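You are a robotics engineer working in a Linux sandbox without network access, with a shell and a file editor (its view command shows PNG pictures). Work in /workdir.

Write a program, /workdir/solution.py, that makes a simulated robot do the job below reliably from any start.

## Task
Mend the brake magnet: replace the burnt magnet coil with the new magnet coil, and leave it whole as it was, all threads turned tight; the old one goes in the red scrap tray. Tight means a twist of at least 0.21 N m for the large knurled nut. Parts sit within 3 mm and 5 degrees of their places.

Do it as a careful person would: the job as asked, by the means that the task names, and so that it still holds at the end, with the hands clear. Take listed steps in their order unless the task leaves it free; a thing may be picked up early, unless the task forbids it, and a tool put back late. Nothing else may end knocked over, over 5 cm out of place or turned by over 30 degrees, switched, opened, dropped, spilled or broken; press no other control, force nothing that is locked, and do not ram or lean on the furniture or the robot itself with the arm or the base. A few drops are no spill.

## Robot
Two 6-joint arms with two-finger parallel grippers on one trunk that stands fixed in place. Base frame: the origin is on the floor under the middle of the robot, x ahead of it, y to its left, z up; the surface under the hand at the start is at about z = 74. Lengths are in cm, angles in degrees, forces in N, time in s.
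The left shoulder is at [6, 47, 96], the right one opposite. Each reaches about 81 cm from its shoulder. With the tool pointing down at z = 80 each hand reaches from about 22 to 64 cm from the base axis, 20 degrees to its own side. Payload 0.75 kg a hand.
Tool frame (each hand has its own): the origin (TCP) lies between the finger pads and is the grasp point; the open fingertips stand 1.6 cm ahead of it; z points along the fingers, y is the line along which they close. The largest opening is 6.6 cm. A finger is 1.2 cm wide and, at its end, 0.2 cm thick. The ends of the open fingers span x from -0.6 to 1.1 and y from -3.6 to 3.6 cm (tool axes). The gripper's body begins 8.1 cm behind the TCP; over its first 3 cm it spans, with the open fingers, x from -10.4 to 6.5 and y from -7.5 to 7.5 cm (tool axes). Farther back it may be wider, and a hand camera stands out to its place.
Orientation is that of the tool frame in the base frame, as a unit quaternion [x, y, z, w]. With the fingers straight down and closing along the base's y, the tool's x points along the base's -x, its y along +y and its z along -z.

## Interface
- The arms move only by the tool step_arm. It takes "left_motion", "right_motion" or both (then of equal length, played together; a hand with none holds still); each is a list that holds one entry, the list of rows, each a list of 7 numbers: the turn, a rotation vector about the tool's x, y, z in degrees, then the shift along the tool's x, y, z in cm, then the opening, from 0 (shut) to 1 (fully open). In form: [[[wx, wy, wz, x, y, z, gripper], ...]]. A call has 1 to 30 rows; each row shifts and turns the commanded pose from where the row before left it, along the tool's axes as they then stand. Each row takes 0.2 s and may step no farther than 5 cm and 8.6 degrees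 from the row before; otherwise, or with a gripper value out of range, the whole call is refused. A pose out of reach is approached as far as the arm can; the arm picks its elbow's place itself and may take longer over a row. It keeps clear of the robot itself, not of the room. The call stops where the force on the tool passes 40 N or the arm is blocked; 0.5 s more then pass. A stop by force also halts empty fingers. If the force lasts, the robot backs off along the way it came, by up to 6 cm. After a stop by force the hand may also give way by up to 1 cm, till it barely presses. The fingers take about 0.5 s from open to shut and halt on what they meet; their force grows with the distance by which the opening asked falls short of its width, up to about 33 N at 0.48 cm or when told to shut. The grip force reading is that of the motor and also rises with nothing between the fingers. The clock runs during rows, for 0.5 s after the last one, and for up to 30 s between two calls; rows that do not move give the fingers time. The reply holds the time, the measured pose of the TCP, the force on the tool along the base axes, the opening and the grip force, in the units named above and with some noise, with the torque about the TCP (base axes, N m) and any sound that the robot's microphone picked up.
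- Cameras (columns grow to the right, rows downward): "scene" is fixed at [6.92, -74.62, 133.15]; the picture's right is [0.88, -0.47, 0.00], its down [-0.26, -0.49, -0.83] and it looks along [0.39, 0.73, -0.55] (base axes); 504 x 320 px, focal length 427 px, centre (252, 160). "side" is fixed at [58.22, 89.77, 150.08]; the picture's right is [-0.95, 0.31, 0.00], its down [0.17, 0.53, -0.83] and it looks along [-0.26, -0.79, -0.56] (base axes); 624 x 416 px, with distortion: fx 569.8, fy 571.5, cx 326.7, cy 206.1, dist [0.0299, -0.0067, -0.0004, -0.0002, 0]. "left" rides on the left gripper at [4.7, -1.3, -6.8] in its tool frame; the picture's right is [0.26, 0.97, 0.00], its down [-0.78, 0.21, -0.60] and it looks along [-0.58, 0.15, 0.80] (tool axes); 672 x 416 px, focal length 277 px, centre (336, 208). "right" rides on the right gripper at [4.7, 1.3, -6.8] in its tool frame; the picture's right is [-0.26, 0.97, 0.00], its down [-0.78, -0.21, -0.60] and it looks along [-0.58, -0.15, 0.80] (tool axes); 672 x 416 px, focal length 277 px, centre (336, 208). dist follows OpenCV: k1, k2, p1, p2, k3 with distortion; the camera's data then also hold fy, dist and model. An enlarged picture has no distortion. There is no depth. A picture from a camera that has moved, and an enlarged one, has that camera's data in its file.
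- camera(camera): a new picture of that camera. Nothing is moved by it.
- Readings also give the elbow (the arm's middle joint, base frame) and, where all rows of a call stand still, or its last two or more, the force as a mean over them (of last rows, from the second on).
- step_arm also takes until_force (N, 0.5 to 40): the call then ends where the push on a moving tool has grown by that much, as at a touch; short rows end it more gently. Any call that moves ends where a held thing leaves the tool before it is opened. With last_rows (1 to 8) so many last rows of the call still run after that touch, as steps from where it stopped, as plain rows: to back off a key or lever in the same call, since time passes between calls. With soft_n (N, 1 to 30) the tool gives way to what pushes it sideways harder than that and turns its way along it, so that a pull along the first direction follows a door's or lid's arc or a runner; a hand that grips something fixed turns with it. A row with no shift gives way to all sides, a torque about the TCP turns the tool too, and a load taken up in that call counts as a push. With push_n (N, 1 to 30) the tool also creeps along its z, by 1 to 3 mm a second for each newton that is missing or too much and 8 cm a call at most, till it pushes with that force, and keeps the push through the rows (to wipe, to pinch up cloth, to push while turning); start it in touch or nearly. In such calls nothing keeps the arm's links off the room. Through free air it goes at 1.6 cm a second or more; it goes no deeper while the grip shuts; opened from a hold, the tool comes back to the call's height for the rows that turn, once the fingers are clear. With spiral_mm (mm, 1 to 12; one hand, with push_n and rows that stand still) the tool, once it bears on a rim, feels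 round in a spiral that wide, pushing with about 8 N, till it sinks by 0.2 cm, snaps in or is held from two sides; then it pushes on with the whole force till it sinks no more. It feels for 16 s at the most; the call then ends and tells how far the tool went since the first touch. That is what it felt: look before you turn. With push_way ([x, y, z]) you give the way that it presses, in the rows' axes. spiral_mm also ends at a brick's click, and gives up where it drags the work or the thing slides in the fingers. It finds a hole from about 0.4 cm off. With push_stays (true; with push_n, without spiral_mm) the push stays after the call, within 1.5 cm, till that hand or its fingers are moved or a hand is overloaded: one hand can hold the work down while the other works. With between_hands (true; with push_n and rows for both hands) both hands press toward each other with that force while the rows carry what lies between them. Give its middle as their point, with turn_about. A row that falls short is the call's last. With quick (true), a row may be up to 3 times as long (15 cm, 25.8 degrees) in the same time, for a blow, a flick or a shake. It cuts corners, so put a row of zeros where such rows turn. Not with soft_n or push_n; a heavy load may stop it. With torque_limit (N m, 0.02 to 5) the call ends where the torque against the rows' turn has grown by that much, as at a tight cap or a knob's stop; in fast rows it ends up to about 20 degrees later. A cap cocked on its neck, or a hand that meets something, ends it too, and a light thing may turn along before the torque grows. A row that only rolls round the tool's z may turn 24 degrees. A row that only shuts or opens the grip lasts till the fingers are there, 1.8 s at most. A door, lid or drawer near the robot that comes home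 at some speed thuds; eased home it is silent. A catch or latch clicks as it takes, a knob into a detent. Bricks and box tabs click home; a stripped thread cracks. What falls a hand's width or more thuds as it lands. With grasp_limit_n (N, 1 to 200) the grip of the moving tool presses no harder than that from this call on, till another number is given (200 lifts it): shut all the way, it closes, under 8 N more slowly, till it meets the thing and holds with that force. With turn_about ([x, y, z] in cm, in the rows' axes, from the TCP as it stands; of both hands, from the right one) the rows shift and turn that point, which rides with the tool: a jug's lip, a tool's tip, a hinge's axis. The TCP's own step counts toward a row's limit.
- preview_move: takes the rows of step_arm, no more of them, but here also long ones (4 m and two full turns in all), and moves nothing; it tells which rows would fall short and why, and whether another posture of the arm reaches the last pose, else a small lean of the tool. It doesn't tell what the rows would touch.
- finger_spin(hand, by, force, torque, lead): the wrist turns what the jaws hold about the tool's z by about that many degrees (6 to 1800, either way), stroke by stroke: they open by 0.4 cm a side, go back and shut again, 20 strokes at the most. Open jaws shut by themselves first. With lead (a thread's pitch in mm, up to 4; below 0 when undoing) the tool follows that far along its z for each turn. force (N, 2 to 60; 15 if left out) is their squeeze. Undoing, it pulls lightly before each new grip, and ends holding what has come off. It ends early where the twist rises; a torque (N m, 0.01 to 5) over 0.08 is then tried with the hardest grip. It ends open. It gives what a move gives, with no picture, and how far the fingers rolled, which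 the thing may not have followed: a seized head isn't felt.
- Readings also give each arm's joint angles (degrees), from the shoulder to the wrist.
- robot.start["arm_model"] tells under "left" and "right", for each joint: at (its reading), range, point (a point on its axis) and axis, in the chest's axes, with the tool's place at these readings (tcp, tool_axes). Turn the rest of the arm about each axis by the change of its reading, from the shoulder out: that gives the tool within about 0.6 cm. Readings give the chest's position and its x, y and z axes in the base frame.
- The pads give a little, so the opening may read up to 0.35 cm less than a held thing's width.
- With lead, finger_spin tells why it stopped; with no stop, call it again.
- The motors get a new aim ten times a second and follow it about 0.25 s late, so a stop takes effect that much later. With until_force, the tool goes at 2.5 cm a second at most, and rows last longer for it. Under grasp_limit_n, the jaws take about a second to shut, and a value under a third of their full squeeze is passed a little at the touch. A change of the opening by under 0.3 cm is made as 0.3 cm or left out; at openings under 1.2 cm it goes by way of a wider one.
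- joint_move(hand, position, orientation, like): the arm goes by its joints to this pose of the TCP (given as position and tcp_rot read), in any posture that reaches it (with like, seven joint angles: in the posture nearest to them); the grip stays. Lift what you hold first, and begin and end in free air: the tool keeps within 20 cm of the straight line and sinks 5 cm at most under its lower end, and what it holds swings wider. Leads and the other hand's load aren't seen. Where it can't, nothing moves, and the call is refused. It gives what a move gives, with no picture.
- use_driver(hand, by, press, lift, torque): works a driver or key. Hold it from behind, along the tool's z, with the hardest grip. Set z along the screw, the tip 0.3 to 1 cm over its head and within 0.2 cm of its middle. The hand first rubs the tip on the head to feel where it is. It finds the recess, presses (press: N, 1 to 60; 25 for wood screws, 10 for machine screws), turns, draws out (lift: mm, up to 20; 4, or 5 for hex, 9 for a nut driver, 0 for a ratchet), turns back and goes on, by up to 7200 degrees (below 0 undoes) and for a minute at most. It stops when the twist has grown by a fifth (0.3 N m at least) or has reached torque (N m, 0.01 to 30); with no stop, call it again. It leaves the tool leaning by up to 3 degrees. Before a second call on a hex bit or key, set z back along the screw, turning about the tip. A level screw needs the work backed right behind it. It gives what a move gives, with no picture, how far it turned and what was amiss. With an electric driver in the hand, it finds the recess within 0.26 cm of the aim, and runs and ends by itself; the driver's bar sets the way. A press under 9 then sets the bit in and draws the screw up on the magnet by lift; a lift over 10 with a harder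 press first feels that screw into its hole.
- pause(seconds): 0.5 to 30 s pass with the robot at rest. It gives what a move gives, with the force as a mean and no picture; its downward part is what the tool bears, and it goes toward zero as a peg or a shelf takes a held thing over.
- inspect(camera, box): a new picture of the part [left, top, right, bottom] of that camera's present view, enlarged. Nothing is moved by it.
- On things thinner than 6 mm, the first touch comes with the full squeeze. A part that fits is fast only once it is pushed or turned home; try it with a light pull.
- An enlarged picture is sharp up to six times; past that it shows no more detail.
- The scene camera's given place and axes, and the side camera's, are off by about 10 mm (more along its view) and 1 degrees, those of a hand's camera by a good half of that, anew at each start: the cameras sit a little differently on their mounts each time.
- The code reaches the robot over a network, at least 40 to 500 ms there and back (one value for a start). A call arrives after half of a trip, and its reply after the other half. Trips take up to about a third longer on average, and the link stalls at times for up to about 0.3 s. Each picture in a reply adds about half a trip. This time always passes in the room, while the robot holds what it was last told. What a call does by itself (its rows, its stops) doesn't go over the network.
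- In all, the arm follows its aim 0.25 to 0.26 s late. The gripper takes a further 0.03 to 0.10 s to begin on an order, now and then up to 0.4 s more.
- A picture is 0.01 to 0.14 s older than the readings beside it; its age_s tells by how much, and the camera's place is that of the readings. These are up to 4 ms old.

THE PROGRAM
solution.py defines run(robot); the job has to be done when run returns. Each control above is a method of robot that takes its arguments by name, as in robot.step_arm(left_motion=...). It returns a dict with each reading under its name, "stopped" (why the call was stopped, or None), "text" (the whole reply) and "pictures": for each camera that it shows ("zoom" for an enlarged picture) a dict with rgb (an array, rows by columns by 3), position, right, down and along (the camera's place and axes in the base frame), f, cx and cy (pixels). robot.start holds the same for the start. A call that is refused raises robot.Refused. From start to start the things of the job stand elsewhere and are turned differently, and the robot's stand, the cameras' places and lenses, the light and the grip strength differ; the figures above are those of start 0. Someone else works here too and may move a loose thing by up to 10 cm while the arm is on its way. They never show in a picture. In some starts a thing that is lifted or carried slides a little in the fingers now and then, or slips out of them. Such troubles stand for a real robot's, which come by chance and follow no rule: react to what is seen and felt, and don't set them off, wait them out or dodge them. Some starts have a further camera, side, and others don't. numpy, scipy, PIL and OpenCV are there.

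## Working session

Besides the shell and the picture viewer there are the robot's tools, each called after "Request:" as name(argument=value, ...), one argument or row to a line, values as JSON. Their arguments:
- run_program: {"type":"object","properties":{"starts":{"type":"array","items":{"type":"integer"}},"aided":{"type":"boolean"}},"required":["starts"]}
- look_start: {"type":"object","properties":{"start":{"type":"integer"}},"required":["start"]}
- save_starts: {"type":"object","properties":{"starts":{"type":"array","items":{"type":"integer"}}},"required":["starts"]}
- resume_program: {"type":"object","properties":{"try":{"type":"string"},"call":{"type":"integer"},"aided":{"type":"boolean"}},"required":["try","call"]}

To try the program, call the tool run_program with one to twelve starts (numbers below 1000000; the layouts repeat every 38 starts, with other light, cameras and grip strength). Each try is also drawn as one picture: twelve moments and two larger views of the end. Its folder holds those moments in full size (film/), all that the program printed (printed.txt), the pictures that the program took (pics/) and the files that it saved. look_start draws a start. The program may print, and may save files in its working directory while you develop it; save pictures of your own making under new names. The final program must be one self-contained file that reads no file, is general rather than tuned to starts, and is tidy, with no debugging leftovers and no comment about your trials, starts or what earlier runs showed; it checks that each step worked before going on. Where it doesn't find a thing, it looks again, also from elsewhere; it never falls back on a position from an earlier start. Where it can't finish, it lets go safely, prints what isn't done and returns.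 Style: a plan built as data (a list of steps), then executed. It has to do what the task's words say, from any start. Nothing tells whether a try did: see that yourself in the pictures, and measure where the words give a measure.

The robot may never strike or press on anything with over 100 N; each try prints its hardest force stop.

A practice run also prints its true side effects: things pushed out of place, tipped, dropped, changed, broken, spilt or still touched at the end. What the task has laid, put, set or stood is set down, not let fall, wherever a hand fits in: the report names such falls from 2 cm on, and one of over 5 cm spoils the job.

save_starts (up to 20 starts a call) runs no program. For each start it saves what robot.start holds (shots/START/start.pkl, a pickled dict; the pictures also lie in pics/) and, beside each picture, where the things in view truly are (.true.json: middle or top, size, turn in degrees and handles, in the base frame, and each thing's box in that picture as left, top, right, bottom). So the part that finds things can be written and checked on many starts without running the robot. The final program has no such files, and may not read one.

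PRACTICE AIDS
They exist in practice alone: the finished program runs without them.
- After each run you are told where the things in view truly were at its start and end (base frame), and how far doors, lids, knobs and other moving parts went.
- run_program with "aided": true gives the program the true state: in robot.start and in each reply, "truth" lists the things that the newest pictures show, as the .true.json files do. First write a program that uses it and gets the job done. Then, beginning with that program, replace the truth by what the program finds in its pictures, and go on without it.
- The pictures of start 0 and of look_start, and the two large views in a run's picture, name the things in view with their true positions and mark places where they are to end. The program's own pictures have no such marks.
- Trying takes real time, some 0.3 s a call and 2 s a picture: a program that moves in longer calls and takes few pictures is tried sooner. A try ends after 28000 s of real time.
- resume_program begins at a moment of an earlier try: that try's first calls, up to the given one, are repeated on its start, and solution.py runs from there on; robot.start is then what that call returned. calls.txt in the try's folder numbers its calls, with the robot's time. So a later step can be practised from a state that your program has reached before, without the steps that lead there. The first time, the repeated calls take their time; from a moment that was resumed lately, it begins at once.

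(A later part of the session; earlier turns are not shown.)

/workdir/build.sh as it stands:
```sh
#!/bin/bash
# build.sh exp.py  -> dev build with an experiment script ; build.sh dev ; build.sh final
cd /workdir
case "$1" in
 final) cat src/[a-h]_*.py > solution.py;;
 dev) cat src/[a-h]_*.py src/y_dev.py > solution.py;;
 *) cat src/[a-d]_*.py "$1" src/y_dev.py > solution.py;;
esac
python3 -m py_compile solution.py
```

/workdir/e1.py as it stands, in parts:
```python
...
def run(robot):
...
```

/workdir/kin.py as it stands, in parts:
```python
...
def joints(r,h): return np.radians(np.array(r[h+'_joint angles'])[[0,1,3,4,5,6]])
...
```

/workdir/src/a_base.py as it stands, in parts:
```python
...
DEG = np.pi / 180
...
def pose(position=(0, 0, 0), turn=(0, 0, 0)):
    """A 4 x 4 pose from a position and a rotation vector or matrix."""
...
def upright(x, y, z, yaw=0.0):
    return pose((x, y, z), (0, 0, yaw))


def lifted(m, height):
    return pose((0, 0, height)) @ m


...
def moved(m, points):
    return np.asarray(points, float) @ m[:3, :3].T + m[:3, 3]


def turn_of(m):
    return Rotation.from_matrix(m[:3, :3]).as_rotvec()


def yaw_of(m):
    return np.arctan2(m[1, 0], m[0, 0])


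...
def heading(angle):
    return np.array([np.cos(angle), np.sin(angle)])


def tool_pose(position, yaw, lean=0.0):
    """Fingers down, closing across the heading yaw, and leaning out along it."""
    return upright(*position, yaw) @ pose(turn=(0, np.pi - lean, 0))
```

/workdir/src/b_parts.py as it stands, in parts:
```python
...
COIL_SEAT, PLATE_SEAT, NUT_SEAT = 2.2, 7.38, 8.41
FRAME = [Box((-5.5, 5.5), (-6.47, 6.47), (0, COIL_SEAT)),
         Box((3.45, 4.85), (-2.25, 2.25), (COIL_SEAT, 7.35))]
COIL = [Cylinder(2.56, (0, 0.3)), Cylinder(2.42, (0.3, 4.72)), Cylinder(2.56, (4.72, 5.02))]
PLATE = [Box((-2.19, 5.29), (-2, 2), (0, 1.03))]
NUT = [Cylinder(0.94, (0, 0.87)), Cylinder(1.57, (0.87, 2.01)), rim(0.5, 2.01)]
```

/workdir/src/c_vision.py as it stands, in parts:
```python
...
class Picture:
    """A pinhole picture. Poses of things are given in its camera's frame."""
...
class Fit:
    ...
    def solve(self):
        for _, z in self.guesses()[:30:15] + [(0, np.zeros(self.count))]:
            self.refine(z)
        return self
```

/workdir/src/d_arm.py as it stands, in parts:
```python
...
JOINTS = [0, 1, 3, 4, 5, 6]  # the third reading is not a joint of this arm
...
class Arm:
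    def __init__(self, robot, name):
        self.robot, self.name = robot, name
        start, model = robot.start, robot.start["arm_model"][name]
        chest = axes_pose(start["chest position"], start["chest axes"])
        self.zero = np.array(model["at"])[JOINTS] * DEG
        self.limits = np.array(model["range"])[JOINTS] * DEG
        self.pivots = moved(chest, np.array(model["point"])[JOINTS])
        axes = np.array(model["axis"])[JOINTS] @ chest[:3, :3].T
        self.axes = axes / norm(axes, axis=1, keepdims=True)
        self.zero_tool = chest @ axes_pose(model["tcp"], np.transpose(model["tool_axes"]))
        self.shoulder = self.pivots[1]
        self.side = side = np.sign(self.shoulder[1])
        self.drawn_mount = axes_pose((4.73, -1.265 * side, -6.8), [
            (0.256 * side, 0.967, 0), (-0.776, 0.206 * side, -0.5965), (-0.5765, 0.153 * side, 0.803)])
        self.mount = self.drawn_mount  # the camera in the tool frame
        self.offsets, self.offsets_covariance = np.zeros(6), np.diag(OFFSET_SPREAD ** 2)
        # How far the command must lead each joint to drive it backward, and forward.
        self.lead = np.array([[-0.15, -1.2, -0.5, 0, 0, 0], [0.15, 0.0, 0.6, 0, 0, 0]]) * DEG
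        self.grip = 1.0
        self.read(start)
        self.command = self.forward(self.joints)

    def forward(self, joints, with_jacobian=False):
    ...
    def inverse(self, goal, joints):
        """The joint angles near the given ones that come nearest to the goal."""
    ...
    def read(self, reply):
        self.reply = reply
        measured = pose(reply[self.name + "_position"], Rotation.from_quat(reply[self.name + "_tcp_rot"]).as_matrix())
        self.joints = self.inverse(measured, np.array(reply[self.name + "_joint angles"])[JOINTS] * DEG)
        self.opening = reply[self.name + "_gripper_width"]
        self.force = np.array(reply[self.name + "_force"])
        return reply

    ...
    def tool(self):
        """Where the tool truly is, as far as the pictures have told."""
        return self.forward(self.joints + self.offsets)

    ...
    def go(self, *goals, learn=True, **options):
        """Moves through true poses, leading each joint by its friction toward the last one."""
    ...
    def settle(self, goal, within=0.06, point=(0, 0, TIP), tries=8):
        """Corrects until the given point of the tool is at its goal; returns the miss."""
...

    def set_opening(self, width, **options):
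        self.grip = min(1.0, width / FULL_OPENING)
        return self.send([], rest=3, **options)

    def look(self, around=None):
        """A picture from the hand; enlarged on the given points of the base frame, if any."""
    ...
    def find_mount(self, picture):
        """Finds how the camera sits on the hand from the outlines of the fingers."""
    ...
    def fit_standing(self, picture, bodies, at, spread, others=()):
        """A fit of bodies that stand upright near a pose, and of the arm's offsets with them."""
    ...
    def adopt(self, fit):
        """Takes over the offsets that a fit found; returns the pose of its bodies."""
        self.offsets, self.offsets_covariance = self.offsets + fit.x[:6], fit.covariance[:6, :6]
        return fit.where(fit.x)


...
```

```bash
cd /workdir; cat > lib.py <<'E'
import pickle,time,types,glob,sys,json
exec(''.join(open(f).read() for f in sorted(glob.glob('/workdir/src/[a-h]_*.py'))))
np.set_printoptions(precision=2,suppress=True,linewidth=220,sign=' ',floatmode='fixed')
def load(run):
    if not run.startswith('runs'): run=sorted(glob.glob(f'/workdir/runs/*{run}'))[-1]
    return pickle.load(open(run+'/log.pkl','rb'))
E
cat > t9.py <<'E'
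from lib import *
L=load('007_start3');a=Arm(types.SimpleNamespace(start=L[0][2]),'right');C=a.command;qc0=a.joints;q0=a.joints
for i,(n,k,r) in enumerate(L[1:45]):
    if n=='step_arm' and 'right_motion' in k:
        for row in k['right_motion'][0]: C=C@pose(row[3:6],np.array(row[:3])*DEG)
        a.read(r);qj=np.array(r['right_joint angles'])[JOINTS]*DEG;qc=a.inverse(C,a.joints)
        if i>5: print(i,'dcmd',(qc-qc0)/DEG,'dq',(qj-q0)/DEG,'lead',(qc-qj)/DEG,'ik-j',((a.joints-qj)/DEG)[1:5])
        qc0,q0=qc,qj
E
python3 t9.py
```

```text
6 dcmd [-0.57  1.87 -3.31  0.26  0.56 -0.77] dq [-0.40  1.80 -2.50  0.10  0.10 -0.60] lead [-0.53  1.28 -2.20  1.18  2.14 -0.68] ik-j [ 0.96 -1.58  0.50  1.98]
7 dcmd [-0.13 -1.58  1.10  0.12  0.11 -0.06] dq [-0.10  0.00  0.30  0.00  0.20  0.00] lead [-0.57 -0.30 -1.40  1.30  2.06 -0.74] ik-j [ 0.99 -1.59  0.48  2.04]
8 dcmd [-0.06 -0.06 -0.93  0.13 -0.23 -0.07] dq [-0.20  0.00 -0.10  0.50 -0.30 -0.50] lead [-0.42 -0.37 -2.23  0.93  2.13 -0.31] ik-j [ 0.84 -1.37  0.43  1.78]
9 dcmd [ 0.54  1.60 -0.12 -0.54  0.16  0.32] dq [ 0.10  0.10 -0.50 -0.30  0.20  0.50] lead [ 0.01  1.13 -1.85  0.69  2.10 -0.49] ik-j [ 0.83 -1.46  0.43  1.86]
10 dcmd [-0.21 -1.56  1.02  0.36  0.13 -0.11] dq [ 0.00  0.00  0.40  0.00  0.40  0.00] lead [-0.19 -0.43 -1.23  1.05  1.83 -0.60] ik-j [ 0.82 -1.50  0.55  1.87]
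11 dcmd [ 0.21  0.76  0.04 -0.33  0.03 -0.09] dq [ 0.00 -0.10  0.10 -0.20  0.40 -0.40] lead [ 0.02  0.43 -1.29  0.92  1.46 -0.29] ik-j [ 0.98 -1.58  0.56  1.94]
12 dcmd [-0.50 -0.91  0.42  0.27 -0.61 -0.04] dq [-0.10  0.00  0.20  0.10 -0.60  0.00] lead [-0.38 -0.48 -1.07  1.09  1.44 -0.33] ik-j [ 0.90 -1.56  0.54  1.92]
13 dcmd [ 0.23 -0.09  0.15 -0.09 -0.24  0.12] dq [ 0.00  0.00  0.00  0.00  0.00  0.20] lead [-0.16 -0.57 -0.93  1.00  1.21 -0.41] ik-j [ 0.89 -1.57  0.55  1.95]
14 dcmd [ 0.00 -0.08  0.16 -0.00 -0.26 -0.07] dq [ 0.00  0.00  0.10 -0.10 -0.50  0.20] lead [-0.16 -0.66 -0.87  1.10  1.45 -0.68] ik-j [ 0.82 -1.49  0.57  1.82]
15 dcmd [ 0.21 -0.04  0.03  0.11  0.65 -0.12] dq [ 0.30 -0.10  0.20  0.00  0.20 -0.10] lead [-0.25 -0.59 -1.04  1.21  1.90 -0.70] ik-j [ 0.90 -1.56  0.51  1.84]
16 dcmd [-0.42 -0.02 -1.13  0.11  0.03 -0.06] dq [-0.20  0.00 -0.90  0.20  0.50 -0.20] lead [-0.47 -0.61 -1.27  1.12  1.43 -0.56] ik-j [ 0.83 -1.49  0.53  1.94]
17 dcmd [-0.02  1.79  1.06 -0.32 -0.50  0.19] dq [ 0.00  0.40  0.40  0.00 -0.60  0.20] lead [-0.49  0.78 -0.61  0.80  1.53 -0.57] ik-j [ 0.86 -1.55  0.51  1.93]
18 dcmd [ 0.17  1.05 -2.37 -0.03  0.49 -0.09] dq [ 0.00  1.00 -1.60 -0.20  0.40  0.00] lead [-0.32  0.83 -1.38  0.97  1.62 -0.65] ik-j [ 0.88 -1.58  0.57  1.95]
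19 dcmd [-0.00 -1.49  0.99  0.31 -0.12 -0.08] dq [ 0.00 -0.10  0.30  0.00  0.00  0.00] lead [-0.32 -0.57 -0.69  1.28  1.50 -0.73] ik-j [ 0.95 -1.56  0.51  1.98]
20 dcmd [ 0.00 -0.04  0.03  0.11 -0.04 -0.10] dq [ 0.00  0.00  0.30  0.30 -0.20  0.00] lead [-0.32 -0.61 -0.95  1.09  1.66 -0.83] ik-j [ 0.85 -1.47  0.48  1.85]
21 dcmd [-0.00  1.47 -0.77 -0.35  0.14 -0.04] dq [ 0.00  0.00  0.00  0.00 -0.10 -0.50] lead [-0.32  0.86 -1.72  0.74  1.89 -0.37] ik-j [ 0.85 -1.45  0.40  1.85]
22 dcmd [ 0.00  0.03 -0.25 -0.02  0.26  0.18] dq [ 0.00  0.00 -0.50 -0.20  0.50  0.00] lead [-0.32  0.90 -1.48  0.92  1.65 -0.19] ik-j [ 0.91 -1.53  0.43  1.83]
23 dcmd [ 0.00 -0.74  0.78  0.29 -0.21  0.14] dq [ 0.00  0.00 -0.10  0.10  0.00  0.40] lead [-0.32  0.15 -0.59  1.11  1.44 -0.45] ik-j [ 0.97 -1.55  0.41  1.99]
24 dcmd [ 0.49 -2.53  2.92  0.05 -1.07  0.24] dq [ 0.30 -1.50  2.80  0.20 -0.80  0.40] lead [-0.13 -0.88 -0.48  0.96  1.17 -0.61] ik-j [ 0.91 -1.50  0.50  1.86]
25 dcmd [-0.15 -0.22  0.12 -0.24 -0.16 -0.03] dq [ 0.00 -0.30  0.30 -0.20 -0.30  0.10] lead [-0.28 -0.80 -0.66  0.92  1.31 -0.74] ik-j [ 0.85 -1.46  0.53  1.74]
26 dcmd [ 0.00  1.68 -0.98 -0.03  0.48 -0.02] dq [ 0.00  0.00 -0.30 -0.10  0.10  0.00] lead [-0.28  0.88 -1.34  0.99  1.69 -0.76] ik-j [ 0.91 -1.52  0.46  1.92]
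27 dcmd [ 0.16 -0.84  0.86  0.11 -0.35 -0.15] dq [ 0.00  0.00  0.00  0.00  0.10 -0.30] lead [-0.12  0.04 -0.48  1.10  1.24 -0.61] ik-j [ 0.90 -1.48  0.45  1.80]
28 dcmd [-0.17  0.00  0.11  0.09 -0.04  0.19] dq [ 0.00  0.00  0.20  0.00 -0.10  0.00] lead [-0.29  0.04 -0.57  1.19  1.30 -0.42] ik-j [ 0.88 -1.42  0.49  1.90]
29 dcmd [-0.15 -0.00 -0.84  0.06 -0.05  0.06] dq [ 0.00  0.00 -0.10  0.30 -0.10  0.20] lead [-0.44  0.04 -1.31  0.95  1.35 -0.56] ik-j [ 0.92 -1.58  0.42  1.93]
30 dcmd [ 0.68  0.89  1.43 -0.17 -0.74  0.26] dq [ 0.40  0.00  1.00 -0.10 -0.90  0.20] lead [-0.16  0.93 -0.88  0.88  1.51 -0.50] ik-j [ 0.87 -1.47  0.44  1.83]
31 dcmd [-0.30  0.06 -0.65 -0.04  0.37  0.02] dq [ 0.00  0.00  0.00 -0.20  0.00  0.00] lead [-0.45  0.99 -1.53  1.05  1.88 -0.48] ik-j [ 0.87 -1.43  0.47  1.77]
32 dcmd [ 0.13  0.06 -0.23  0.11  0.23  0.06] dq [ 0.00  0.00 -0.10  0.00  0.00  0.00] lead [-0.33  1.06 -1.66  1.16  2.11 -0.41] ik-j [ 0.90 -1.39  0.47  1.80]
33 dcmd [ 0.00  0.04 -0.19  0.09  0.21  0.08] dq [ 0.00  0.20 -0.30  0.10  0.60  0.10] lead [-0.33  0.89 -1.55  1.15  1.72 -0.43] ik-j [ 0.85 -1.50  0.65  1.83]
34 dcmd [-0.00 -1.81  0.87 -0.11 -0.63  0.08] dq [ 0.00 -0.40  0.50  0.10 -0.70 -0.10] lead [-0.33 -0.51 -1.18  0.93  1.79 -0.25] ik-j [ 0.92 -1.54  0.54  1.99]
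35 dcmd [ 0.00  1.74 -0.76 -0.10  0.39  0.06] dq [ 0.00  0.10 -0.10 -0.20  0.00  0.50] lead [-0.33  1.12 -1.85  1.03  2.18 -0.69] ik-j [ 0.88 -1.47  0.58  1.92]
36 dcmd [-0.65  0.36 -1.18  0.04  0.94 -0.88] dq [-0.60  0.50 -1.30  0.20  1.20 -1.20] lead [-0.38  0.98 -1.73  0.87  1.92 -0.37] ik-j [ 0.94 -1.53  0.54  1.82]
37 dcmd [ 0.29 -1.69  0.74 -0.05 -0.43  0.16] dq [ 0.20 -0.30  0.30 -0.20 -0.30  0.30] lead [-0.29 -0.41 -1.29  1.02  1.78 -0.51] ik-j [ 0.85 -1.43  0.48  1.73]
38 dcmd [-0.20  1.59 -0.68  0.10  0.38  0.08] dq [ 0.00  0.00  0.00  0.10 -0.10 -0.10] lead [-0.48  1.18 -1.97  1.02  2.26 -0.33] ik-j [ 0.88 -1.49  0.54  1.89]
39 dcmd [-0.04  0.15 -0.17 -0.03  0.18 -0.15] dq [ 0.00  0.00  0.00  0.00  0.00  0.00] lead [-0.52  1.33 -2.14  0.99  2.44 -0.48] ik-j [ 0.89 -1.48  0.54  1.87]
40 dcmd [-0.04  0.14 -0.18 -0.05  0.19  0.09] dq [-0.10  0.40 -0.60  0.00  0.60  0.30] lead [-0.46  1.07 -1.72  0.94  2.02 -0.70] ik-j [ 0.90 -1.42  0.46  1.87]
41 dcmd [-0.04 -1.71  0.82  0.02 -0.53  0.15] dq [ 0.00  0.00  0.00  0.00  0.00 -0.10] lead [-0.51 -0.64 -0.90  0.96  1.50 -0.44] ik-j [ 0.90 -1.44  0.46  1.90]
42 dcmd [-0.09  2.01 -1.59 -0.00  0.81 -0.16] dq [-0.10  0.30 -0.70  0.00  0.30  0.00] lead [-0.49  1.07 -1.79  0.96  2.01 -0.60] ik-j [ 0.91 -1.54  0.49  1.93]
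43 dcmd [ 0.14 -1.71  0.83 -0.00 -0.54 -0.12] dq [ 0.00  0.00  0.00  0.00 -0.10  0.00] lead [-0.36 -0.64 -0.95  0.96  1.57 -0.72] ik-j [ 0.88 -1.51  0.52  1.87]
```

```bash
cd /workdir; sed -i 's/axes_pose(model\["tcp"\], np.transpose(model\["tool_axes"\]))/axes_pose(model["tcp"], model["tool_axes"])/' src/d_arm.py
python3 - <<'E'
s=open('/workdir/src/d_arm.py').read()
s=s.replace('''    def set_opening(''','''    def roll(self, angle, pace=20 * DEG, **options):
        """Turns the tool about its own axis; a positive angle tightens a thread below it."""
        count = int(abs(angle) / pace) + 1
        rows = [[0.0, 0.0, float(angle / count / DEG), 0.0, 0.0, 0.0, float(self.grip)]] * count
        reply = self.read(self.robot.step_arm(**{self.name + "_motion": [rows]}, **options))
        self.command = self.forward(self.joints) if reply["stopped"] else self.command @ pose(turn=(0, 0, angle))
        return reply["stopped"]

    def set_opening(''')
s=s.replace("[[-0.15, -1.2, -0.5, 0, 0, 0], [0.15, 0.0, 0.6, 0, 0, 0]]","[[-0.2, -1.4, -0.4, 0.2, -0.3, -0.1], [0.1, 0.1, 0.6, 0.3, 0.2, 0.1]]")
open('/workdir/src/d_arm.py','w').write(s)
E
cat > e0.py <<'E'
def tr(robot,*names):
    robot.camera(camera='scene')
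    for n in names:
        t=robot.truth[n];print('     TRUE',n,t['centre'],t['yaw'],t['tilt'])
ALL=[(FRAME,pose()),(COIL,pose((0,0,COIL_SEAT))),(PLATE,pose((0,0,PLATE_SEAT))),(NUT,pose((0,0,NUT_SEAT)))]
corners=np.array([(x,y,z) for x in (-5.5,5.5) for y in (-6.5,6.5) for z in (0,2.2)]+[(0,0,10.4)])
def see(a,W,spread,zoom=False,bodies=ALL,others=()):
    p=a.look(moved(W,corners) if zoom else None);f=a.fit_standing(p,bodies,W,spread,others).solve();W2=a.adopt(f)
    print('see',round(f.match,2),f.points,W2[:3,3],round(yaw_of(W2)/DEG,2),a.offsets/DEG,'tool',(inv(W2)@a.tool)[:3,3],turn_of(a.tool@inv(tool_pose((0,0,0),0)))/DEG);return W2
def setup(robot):
    t=robot.truth['brake magnet frame'];W=upright(*t['centre'][:2],74,(t['yaw']+90)*DEG)
    arms={h:Arm(robot,h) for h in ('left','right')}
    a=min(arms.values(),key=lambda a:norm(a.shoulder[:2]-W[:2,3]));o=[x for x in arms.values() if x is not a][0]
    print(a.find_mount(Picture(robot.start['pictures'][a.name])))
    o.go(tool_pose((28,32*o.side,104),0))
    return a,o,W
E
cat e0.py > e1.py; cat >> e1.py <<'E'
def run(robot):
    a,o,W=setup(robot)
    yaw=-a.side*30*DEG
    a.go(tool_pose((*(W[:2,3]-2*heading(yaw)),100),yaw))
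    a.go(tool_pose((*(W[:2,3]-2*heading(yaw)),93),yaw),rest=2)
    W=see(a,W,(1,4*DEG))
    a.go(tool_pose((*(W[:2,3]-1*heading(yaw)),89),yaw),rest=2)
    W=see(a,W,(.3,1*DEG),True)
    a.set_opening(4.4)
    a.roll(120*DEG-a.joints[5])
    yaw=yaw_of(a.tool)+np.pi
    z=84.5
    a.settle(tool_pose((*W[:2,3],z+2.5),yaw),.15)
    W=see(a,W,(.1,.5*DEG),True)
    for k in range(14):
        g=tool_pose((*W[:2,3],z),yaw)
        m=a.settle(g,.1,tries=4)
        a.set_opening(0);z0=a.tool[2,3]
        print(k,'miss',m,'opening',a.opening,a.reply[a.name+'_gripper_force'],(inv(W)@a.tool)[:3,3])
        a.roll(-240*DEG);z1=a.tool[2,3];print('   rolled',a.joints/DEG,(inv(W)@a.tool)[:3,3],a.reply[a.name+'_ft_torque'],a.force)
        here=a.tool;a.go(lifted(here,.6),learn=False,rest=1);z2=a.tool[2,3]
        print('   rise',round(z1-z0,2),round(z2-z1,2),a.force,a.opening)
        tr(robot,'large knurled nut','brake magnet frame')
        if z2-z1>.35: break
        a.go(here,learn=False)
        a.set_opening(4.4);a.roll(240*DEG);z+=.1
    a.go(lifted(a.tool,1.5),rest=2);a.look();tr(robot,'large knurled nut')
E
./build.sh e1.py
```

```text
(no output)
```

Request:
run_program(
  starts=[3],
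  aided=true,
)

```text
start 3: the program ran to its end; ended at 151 s after 107 calls; force stops 0; side effects: bm nut is still touched; picture: runs/008_start3/film.png
truly, at the start (base frame, cm): brake magnet frame middle [37.0, -9.5, 78.7], turned -83.0 degrees; new magnet coil middle [43.4, -26.6, 76.5], turned -94.0 degrees; yoke plate middle [38.5, -9.3, 81.8], turned -83.0 degrees; large knurled nut middle [37.0, -9.5, 83.4], turned -83.0 degrees; burnt magnet coil middle [37.0, -9.5, 78.7], turned -83.0 degrees; scrap top [39.5, 17.0, 74.4], turned -90.0 degrees; red scrap tray middle [39.5, 17.0, 75.5], turned -90.0 degrees; leaflet middle [58.8, -7.5, 87.3], turned -89.0 degrees
truly, at the end (base frame, cm): brake magnet frame middle [36.9, -9.5, 78.7], turned -82.0 degrees; new magnet coil middle [43.4, -26.6, 76.5], turned -94.0 degrees; yoke plate middle [38.4, -9.3, 81.8], turned -82.0 degrees; large knurled nut middle [37.0, -9.4, 86.1], turned 147.0 degrees; burnt magnet coil middle [36.9, -9.5, 78.7], turned -82.0 degrees; scrap top [39.5, 17.0, 74.4], turned -90.0 degrees; leaflet middle [58.8, -7.5, 87.3], turned -89.0 degrees; red scrap tray middle [39.5, 17.0, 75.5], turned -90.0 degrees
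 [37.0, -9.5, 83.7] -88.0 0
     TRUE brake magnet frame [37.0, -9.5, 78.7] -83.0 0
3 miss [ 0.09 -0.02 -0.17] opening 3.11 33.1 [  0.12   0.    10.67]
   rolled [  50.13   33.84   81.78    0.33   64.88 -120.77] [ 0.2  -0.09 10.76] [0.11, -0.12, 0.01] [-5.  -6.5  1.7]
   rise 0.1 0.08 [ -0.8  -0.6 -19.5] 3.11
     TRUE large knurled nut [37.0, -9.5, 83.8] 151.0 0
     TRUE brake magnet frame [37.0, -9.5, 78.7] -83.0 0
4 miss [ 0.18 -0.04  0.14] opening 2.97 32.9 [ 0.12 -0.04 11.1 ]
   rolled [  50.2    33.32   81.75    0.3    65.26 -119.99] [ 0.15 -0.06 11.22] [0.22, -0.08, -0.04] [-1.7 -3.4 -4.7]
   rise 0.12 0.01 [  0.3   0.8 -14. ] 2.97
     TRUE large knurled nut [37.0, -9.5, 83.9] 29.0 0
     TRUE brake magnet frame [37.0, -9.5, 78.8] -83.0 0
5 miss [ 0.03  0.04  0.02] opening 3.08 32.8 [  0.1    0.04  11.06]
   rolled [  50.1    33.4    81.7     0.2    65.17 -120.16] [ 0.27 -0.11 11.18] [-0.31, 0.15, -0.04] [ 2.6  1.6  0.4]
   rise 0.11 0.11 [  3.    3.5 -16.6] 3.05
     TRUE large knurled nut [37.0, -9.5, 84.0] -88.0 0
     TRUE brake magnet frame [37.0, -9.5, 78.7] -83.0 0
6 miss [-0.01 -0.03 -0.13] opening 3.11 33.2 [ 0.14 -0.04 10.97]
   rolled [  50.08   33.57   81.64    0.51   65.25 -119.97] [ 0.19 -0.08 11.05] [-0.16, 0.23, -0.06] [ 2.3  2.2  4.8]
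   rise 0.08 0.02 [  3.    3.2 -17.2] 3.11
     TRUE large knurled nut [37.0, -9.5, 84.1] 149.0 0
     TRUE brake magnet frame [37.0, -9.5, 78.7] -83.0 0
7 miss [ 0.04  0.07 -0.05] opening 2.97 33.0 [  0.11   0.07  11.19]
   rolled [  50.06   33.57   81.19    0.26   65.83 -120.22] [ 0.3  -0.11 11.27] [-0.24, 0.03, -0.03] [-2.8 -4.2  0.2]
   rise 0.08 0.04 [  7.    8.9 -17.2] 2.97
     TRUE large knurled nut [36.9, -9.5, 84.2] 29.0 0
     TRUE brake magnet frame [36.9, -9.5, 78.7] -82.0 0
8 miss [ 0.04 -0.02 -0.  ] opening 3.11 33.2 [  0.09   0.02  11.32]
   rolled [  50.17   33.26   81.44    0.23   65.72 -119.87] [ 0.2  -0.08 11.42] [0.08, -0.18, -0.02] [-5.5 -7.1  0. ]
   rise 0.1 0.03 [  0.5   0.6 -19.6] 3.11
     TRUE large knurled nut [36.9, -9.5, 84.3] -92.0 0
     TRUE brake magnet frame [36.9, -9.5, 78.7] -82.0 0
9 miss [ 0.07 -0.06 -0.02] opening 3.08 33.7 [ 0.12 -0.07 11.42]
   rolled [  50.24   33.07   81.76    0.4    65.57 -120.46] [ 0.06 -0.07 11.42] [0.18, -0.17, 0.0] [ 2.   0.3 -0.8]
   rise 0.01 0.44 [ 0.4  1.1 -5.4] 3.08
     TRUE large knurled nut [36.9, -9.5, 84.8] 147.0 0
     TRUE brake magnet frame [36.9, -9.5, 78.7] -82.0 0
     TRUE large knurled nut [37.0, -9.4, 86.1] 147.0 0
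```

```bash
cd /workdir; cat $(ls -d runs/* | tail -1)/printed.txt | cut -c1-300
```

```text
0.89769185
see 0.78 794 [37.01 -9.47 74.  ] 5.14 [ 0.07 -0.01 -0.06 -0.07 -0.92 -0.72] tool [-1.77 -0.82 18.78] [ 0.24 -0.75 30.72]
see 0.77 670 [37.   -9.49 73.99] 5.11 [ 0.13 -0.05 -0.03 -0.16 -0.8  -0.58] tool [-1.15 -0.59 14.85] [-0.61  0.28 30.04]
see 0.62 500 [36.98 -9.5  73.96] 5.14 [ 0.1  -0.03 -0.1  -0.39 -0.41 -0.49] tool [-0.01 -0.11 13.06] [ -0.49  -0.14 -68.37]
0 miss [ 0.04 -0.01 -0.1 ] opening 3.11 33.3 [  0.11   0.02  10.42]
   rolled [  50.16   34.33   81.48    0.22   65.03 -119.88] [ 0.22 -0.08 10.48] [-0.31, 0.09, -0.02] [-2.  -2.6  3.7]
   rise 0.06 0.02 [  8.5   9.4 -17. ] 3.11
     TRUE large knurled nut [37.0, -9.5, 83.5] 157.0 0
     TRUE brake magnet frame [37.0, -9.5, 78.7] -83.0 0
1 miss [-0.02 -0.05  0.01] opening 3.0 33.5 [ 0.12 -0.09 10.59]
   rolled [  50.18   33.84   81.94    0.41   64.62 -119.49] [ 0.16 -0.04 10.68] [0.31, -0.23, -0.05] [-3.8 -3.9  4.8]
   rise 0.09 0.02 [ -0.5  -1.  -18.6] 2.97
     TRUE large knurled nut [37.0, -9.5, 83.6] 31.0 0
     TRUE brake magnet frame [37.0, -9.5, 78.7] -83.0 0
2 miss [ 0.13  0.03  0.16] opening 3.08 33.2 [  0.09   0.03  10.9 ]
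   rolled [  50.03   33.22   82.39    0.39   64.22 -119.74] [ 0.25 -0.13 11.01] [-0.1, 0.02, -0.08] [ 4.9  6.1 -0.3]
   rise 0.1 0.02 [  2.3   3.7 -11.1] 3.05
     TRUE large knurled nut [37.0, -9.5, 83.7] -88.0 0
     TRUE brake magnet frame [37.0, -9.5, 78.7] -83.0 0
3 miss [ 0.09 -0.02 -0.17] opening 3.11 33.1 [  0.12   0.    10.67]
   rolled [  50.13   33.84   81.78    0.33   64.88 -120.77] [ 0.2  -0.09 10.76] [0.11, -0.12, 0.01] [-5.  -6.5  1.7]
   rise 0.1 0.08 [ -0.8  -0.6 -19.5] 3.11
     TRUE large knurled nut [37.0, -9.5, 83.8] 151.0 0
     TRUE brake magnet frame [37.0, -9.5, 78.7] -83.0 0
4 miss [ 0.18 -0.04  0.14] opening 2.97 32.9 [ 0.12 -0.04 11.1 ]
   rolled [  50.2    33.32   81.75    0.3    65.26 -119.99] [ 0.15 -0.06 11.22] [0.22, -0.08, -0.04] [-1.7 -3.4 -4.7]
   rise 0.12 0.01 [  0.3   0.8 -14. ] 2.97
     TRUE large knurled nut [37.0, -9.5, 83.9] 29.0 0
     TRUE brake magnet frame [37.0, -9.5, 78.8] -83.0 0
5 miss [ 0.03  0.04  0.02] opening 3.08 32.8 [  0.1    0.04  11.06]
   rolled [  50.1    33.4    81.7     0.2    65.17 -120.16] [ 0.27 -0.11 11.18] [-0.31, 0.15, -0.04] [ 2.6  1.6  0.4]
   rise 0.11 0.11 [  3.    3.5 -16.6] 3.05
     TRUE large knurled nut [37.0, -9.5, 84.0] -88.0 0
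     TRUE brake magnet frame [37.0, -9.5, 78.7] -83.0 0
6 miss [-0.01 -0.03 -0.13] opening 3.11 33.2 [ 0.14 -0.04 10.97]
   rolled [  50.08   33.57   81.64    0.51   65.25 -119.97] [ 0.19 -0.08 11.05] [-0.16, 0.23, -0.06] [ 2.3  2.2  4.8]
   rise 0.08 0.02 [  3.    3.2 -17.2] 3.11
     TRUE large knurled nut [37.0, -9.5, 84.1] 149.0 0
     TRUE brake magnet frame [37.0, -9.5, 78.7] -83.0 0
7 miss [ 0.04  0.07 -0.05] opening 2.97 33.0 [  0.11   0.07  11.19]
   rolled [  50.06   33.57   81.19    0.26   65.83 -120.22] [ 0.3  -0.11 11.27] [-0.24, 0.03, -0.03] [-2.8 -4.2  0.2]
   rise 0.08 0.04 [  7.    8.9 -17.2] 2.97
     TRUE large knurled nut [36.9, -9.5, 84.2] 29.0 0
     TRUE brake magnet frame [36.9, -9.5, 78.7] -82.0 0
8 miss [ 0.04 -0.02 -0.  ] opening 3.11 33.2 [  0.09   0.02  11.32]
   rolled [  50.17   33.26   81.44    0.23   65.72 -119.87] [ 0.2  -0.08 11.42] [0.08, -0.18, -0.02] [-5.5 -7.1  0. ]
   rise 0.1 0.03 [  0.5   0.6 -19.6] 3.11
     TRUE large knurled nut [36.9, -9.5, 84.3] -92.0 0
     TRUE brake magnet frame [36.9, -9.5, 78.7] -82.0 0
9 miss [ 0.07 -0.06 -0.02] opening 3.08 33.7 [ 0.12 -0.07 11.42]
   rolled [  50.24   33.07   81.76    0.4    65.57 -120.46] [ 0.06 -0.07 11.42] [0.18, -0.17, 0.0] [ 2.   0.3 -0.8]
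   rise 0.01 0.44 [ 0.4  1.1 -5.4] 3.08
     TRUE large knurled nut [36.9, -9.5, 84.8] 147.0 0
     TRUE brake magnet frame [36.9, -9.5, 78.7] -82.0 0
     TRUE large knurled nut [37.0, -9.4, 86.1] 147.0 0
```

```bash
cd /workdir && ls && cat build.sh && wc -l src/* && cat src/a_base.py src/b_parts.py
```

```text
__pycache__
build.sh
d1.pkl
d2.pkl
d4.pkl
e0.py
e1.py
exlib.py
fit0.py
kin.py
lib.py
m2.py
mont.py
ov.py
pics
runs
shots
solution.py
src
start0
t1.py
t2.py
t3.py
t4.py
t5.py
t6.py
t7.py
t8.py
t9.py
tab.py
v
#!/bin/bash
# build.sh exp.py  -> dev build with an experiment script ; build.sh dev ; build.sh final
cd /workdir
case "$1" in
 final) cat src/[a-h]_*.py > solution.py;;
 dev) cat src/[a-h]_*.py src/y_dev.py > solution.py;;
 *) cat src/[a-d]_*.py "$1" src/y_dev.py > solution.py;;
esac
python3 -m py_compile solution.py
   75 src/a_base.py
   93 src/b_parts.py
  153 src/c_vision.py
  182 src/d_arm.py
   22 src/y_dev.py
  525 total
"""Mend the brake magnet: nut off, yoke plate off, coils swapped, plate and nut back on.

The arm's readings are a few degrees off, so every grasp and every fit is steered by the hand
camera: edge models of the parts are fitted to its pictures, which also calibrates the arm.
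Lengths are in cm and angles in radians unless a name or a call says degrees.
"""
import cv2
import numpy as np
from numpy.linalg import inv, norm
from scipy import ndimage
from scipy.spatial.transform import Rotation

DEG = np.pi / 180
BENCH_Z = 74.0
FULL_OPENING = 6.6
TIP = 1.6  # the fingertips stand this far ahead of the TCP


class Trouble(Exception):
    """A step could not be done, or its check failed."""


# ---------------------------------------------------------------- geometry

def pose(position=(0, 0, 0), turn=(0, 0, 0)):
    """A 4 x 4 pose from a position and a rotation vector or matrix."""
    m = np.eye(4)
    turn = np.array(turn, float)
    m[:3, :3] = turn if turn.ndim == 2 else cv2.Rodrigues(turn)[0]
    m[:3, 3] = position
    return m


def upright(x, y, z, yaw=0.0):
    return pose((x, y, z), (0, 0, yaw))


def lifted(m, height):
    return pose((0, 0, height)) @ m


def axes_pose(position, columns):
    u, _, v = np.linalg.svd(np.array(columns, float).T)
    return pose(position, u @ v)


def moved(m, points):
    return np.asarray(points, float) @ m[:3, :3].T + m[:3, 3]


def turn_of(m):
    return Rotation.from_matrix(m[:3, :3]).as_rotvec()


def yaw_of(m):
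    return np.arctan2(m[1, 0], m[0, 0])


def tilt_of(m):
    return np.arccos(np.clip(m[2, 2], -1, 1))


def wrap(angle):
    return (angle + np.pi) % (2 * np.pi) - np.pi


def heading(angle):
    return np.array([np.cos(angle), np.sin(angle)])


def tool_pose(position, yaw, lean=0.0):
    """Fingers down, closing across the heading yaw, and leaning out along it."""
    return upright(*position, yaw) @ pose(turn=(0, np.pi - lean, 0))


# ---------------------------------------------------------------- shapes of the parts

class Box:
    def __init__(self, x, y, z):
        self.low, self.high = np.array([x, y, z], float).T

    def outline(self, eye):
        for k in range(3):
            for i in (self.low, self.high):
                for j in (self.low, self.high):
                    a = np.roll([self.low[k], i[(k + 1) % 3], j[(k + 2) % 3]], k)
                    yield line(a, a + np.eye(3)[k] * (self.high - self.low))

    def span(self, start, way):
        """Where rays enter and leave the body."""
        a, b = (self.low + 0.02 - start) / way, (self.high - 0.02 - start) / way
        return np.minimum(a, b).max(1), np.maximum(a, b).min(1)


class Cylinder:
    def __init__(self, radius, z, x=0.0):
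        self.radius, self.z, self.centre = radius, z, np.array([x, 0.0])

    def outline(self, eye):
        for z in self.z:
            yield circle(self.centre, self.radius, z)
        away = eye[:2] - self.centre
        if norm(away) > self.radius:
            for side in (-1, 1):
                angle = np.arctan2(away[1], away[0]) + side * np.arccos(self.radius / norm(away))
                foot = self.centre + self.radius * heading(angle)
                yield line([*foot, self.z[0]], [*foot, self.z[1]])

    def span(self, start, way):
        off = start[:, :2] - self.centre
        a, b = (way[:, :2] ** 2).sum(1), (off * way[:, :2]).sum(1)
        root = np.sqrt(b * b - a * ((off ** 2).sum(1) - (self.radius - 0.02) ** 2))
        ends = (np.add(self.z, (0.02, -0.02))[:, None] - start[:, 2]) / way[:, 2]
        return np.maximum((-b - root) / a, ends.min(0)), np.minimum((root - b) / a, ends.max(0))


class Marks:
    """Edges that hide nothing, such as the rim of a bore."""

    def __init__(self, *curves):
        self.curves = curves

    def outline(self, eye):
        return self.curves

    def span(self, start, way):
        return np.ones(len(start)), np.zeros(len(start))


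def line(a, b, spacing=0.2):
    """Points along an edge, each with the edge's direction."""
    a, way = np.array(a, float), np.subtract(b, a)
    count = max(1, round(norm(way) / spacing))
    points = a + np.outer(np.arange(count) + 0.5, way / count)
    return np.c_[points, np.tile(way / norm(way), (count, 1))]


def circle(centre, radius, z):
    count = int(20 + 16 * radius)
    c, s = heading(np.arange(count) * 2 * np.pi / count)
    return np.c_[centre[0] + radius * c, centre[1] + radius * s, z + 0 * c, -s, c, 0 * c]


def rim(radius, z, x=0.0):
    return Marks(circle((x, 0), radius, z))


def finger_edges(opening):
    """The outlines of both fingertips in the tool frame."""
    edges = (((-0.17, 0.01, 1.45), (-1.19, 0.30, -1.4)), ((0.90, 0.29, 1.38), (1.34, 1.25, -0.8)),
             ((0.0, 0.0, TIP), (0.73, 0.0, TIP)))
    return [Marks(*(line(*(np.add(ends, (0, opening / 2, 0)) * (1, side, 1)), spacing=0.1)
                    for ends in edges for side in (-1, 1)))]


FINGER_HULL = np.array([(-0.2, -0.08, 1.7), (0.95, -0.08, 1.7), (0.95, 0.3, 1.7), (1.6, 1.6, -1.4),
                        (2.4, 3.2, -3.0), (2.4, 0.4, -3.0), (-2.3, 0.5, -4.4), (0.0, 9.0, -3.0)])

# Each part has its origin on the stud's axis, at its underside; x points to the dowel pin.
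STUD_TOP, DOWEL_X = 9.5, 4.15
COIL_SEAT, PLATE_SEAT, NUT_SEAT = 2.2, 7.38, 8.41
FRAME = [Box((-5.5, 5.5), (-6.47, 6.47), (0, COIL_SEAT)),
         Box((3.45, 4.85), (-2.25, 2.25), (COIL_SEAT, 7.35))]
COIL = [Cylinder(2.56, (0, 0.3)), Cylinder(2.42, (0.3, 4.72)), Cylinder(2.56, (4.72, 5.02))]
PLATE = [Box((-2.19, 5.29), (-2, 2), (0, 1.03))]
NUT = [Cylinder(0.94, (0, 0.87)), Cylinder(1.57, (0.87, 2.01)), rim(0.5, 2.01)]
```

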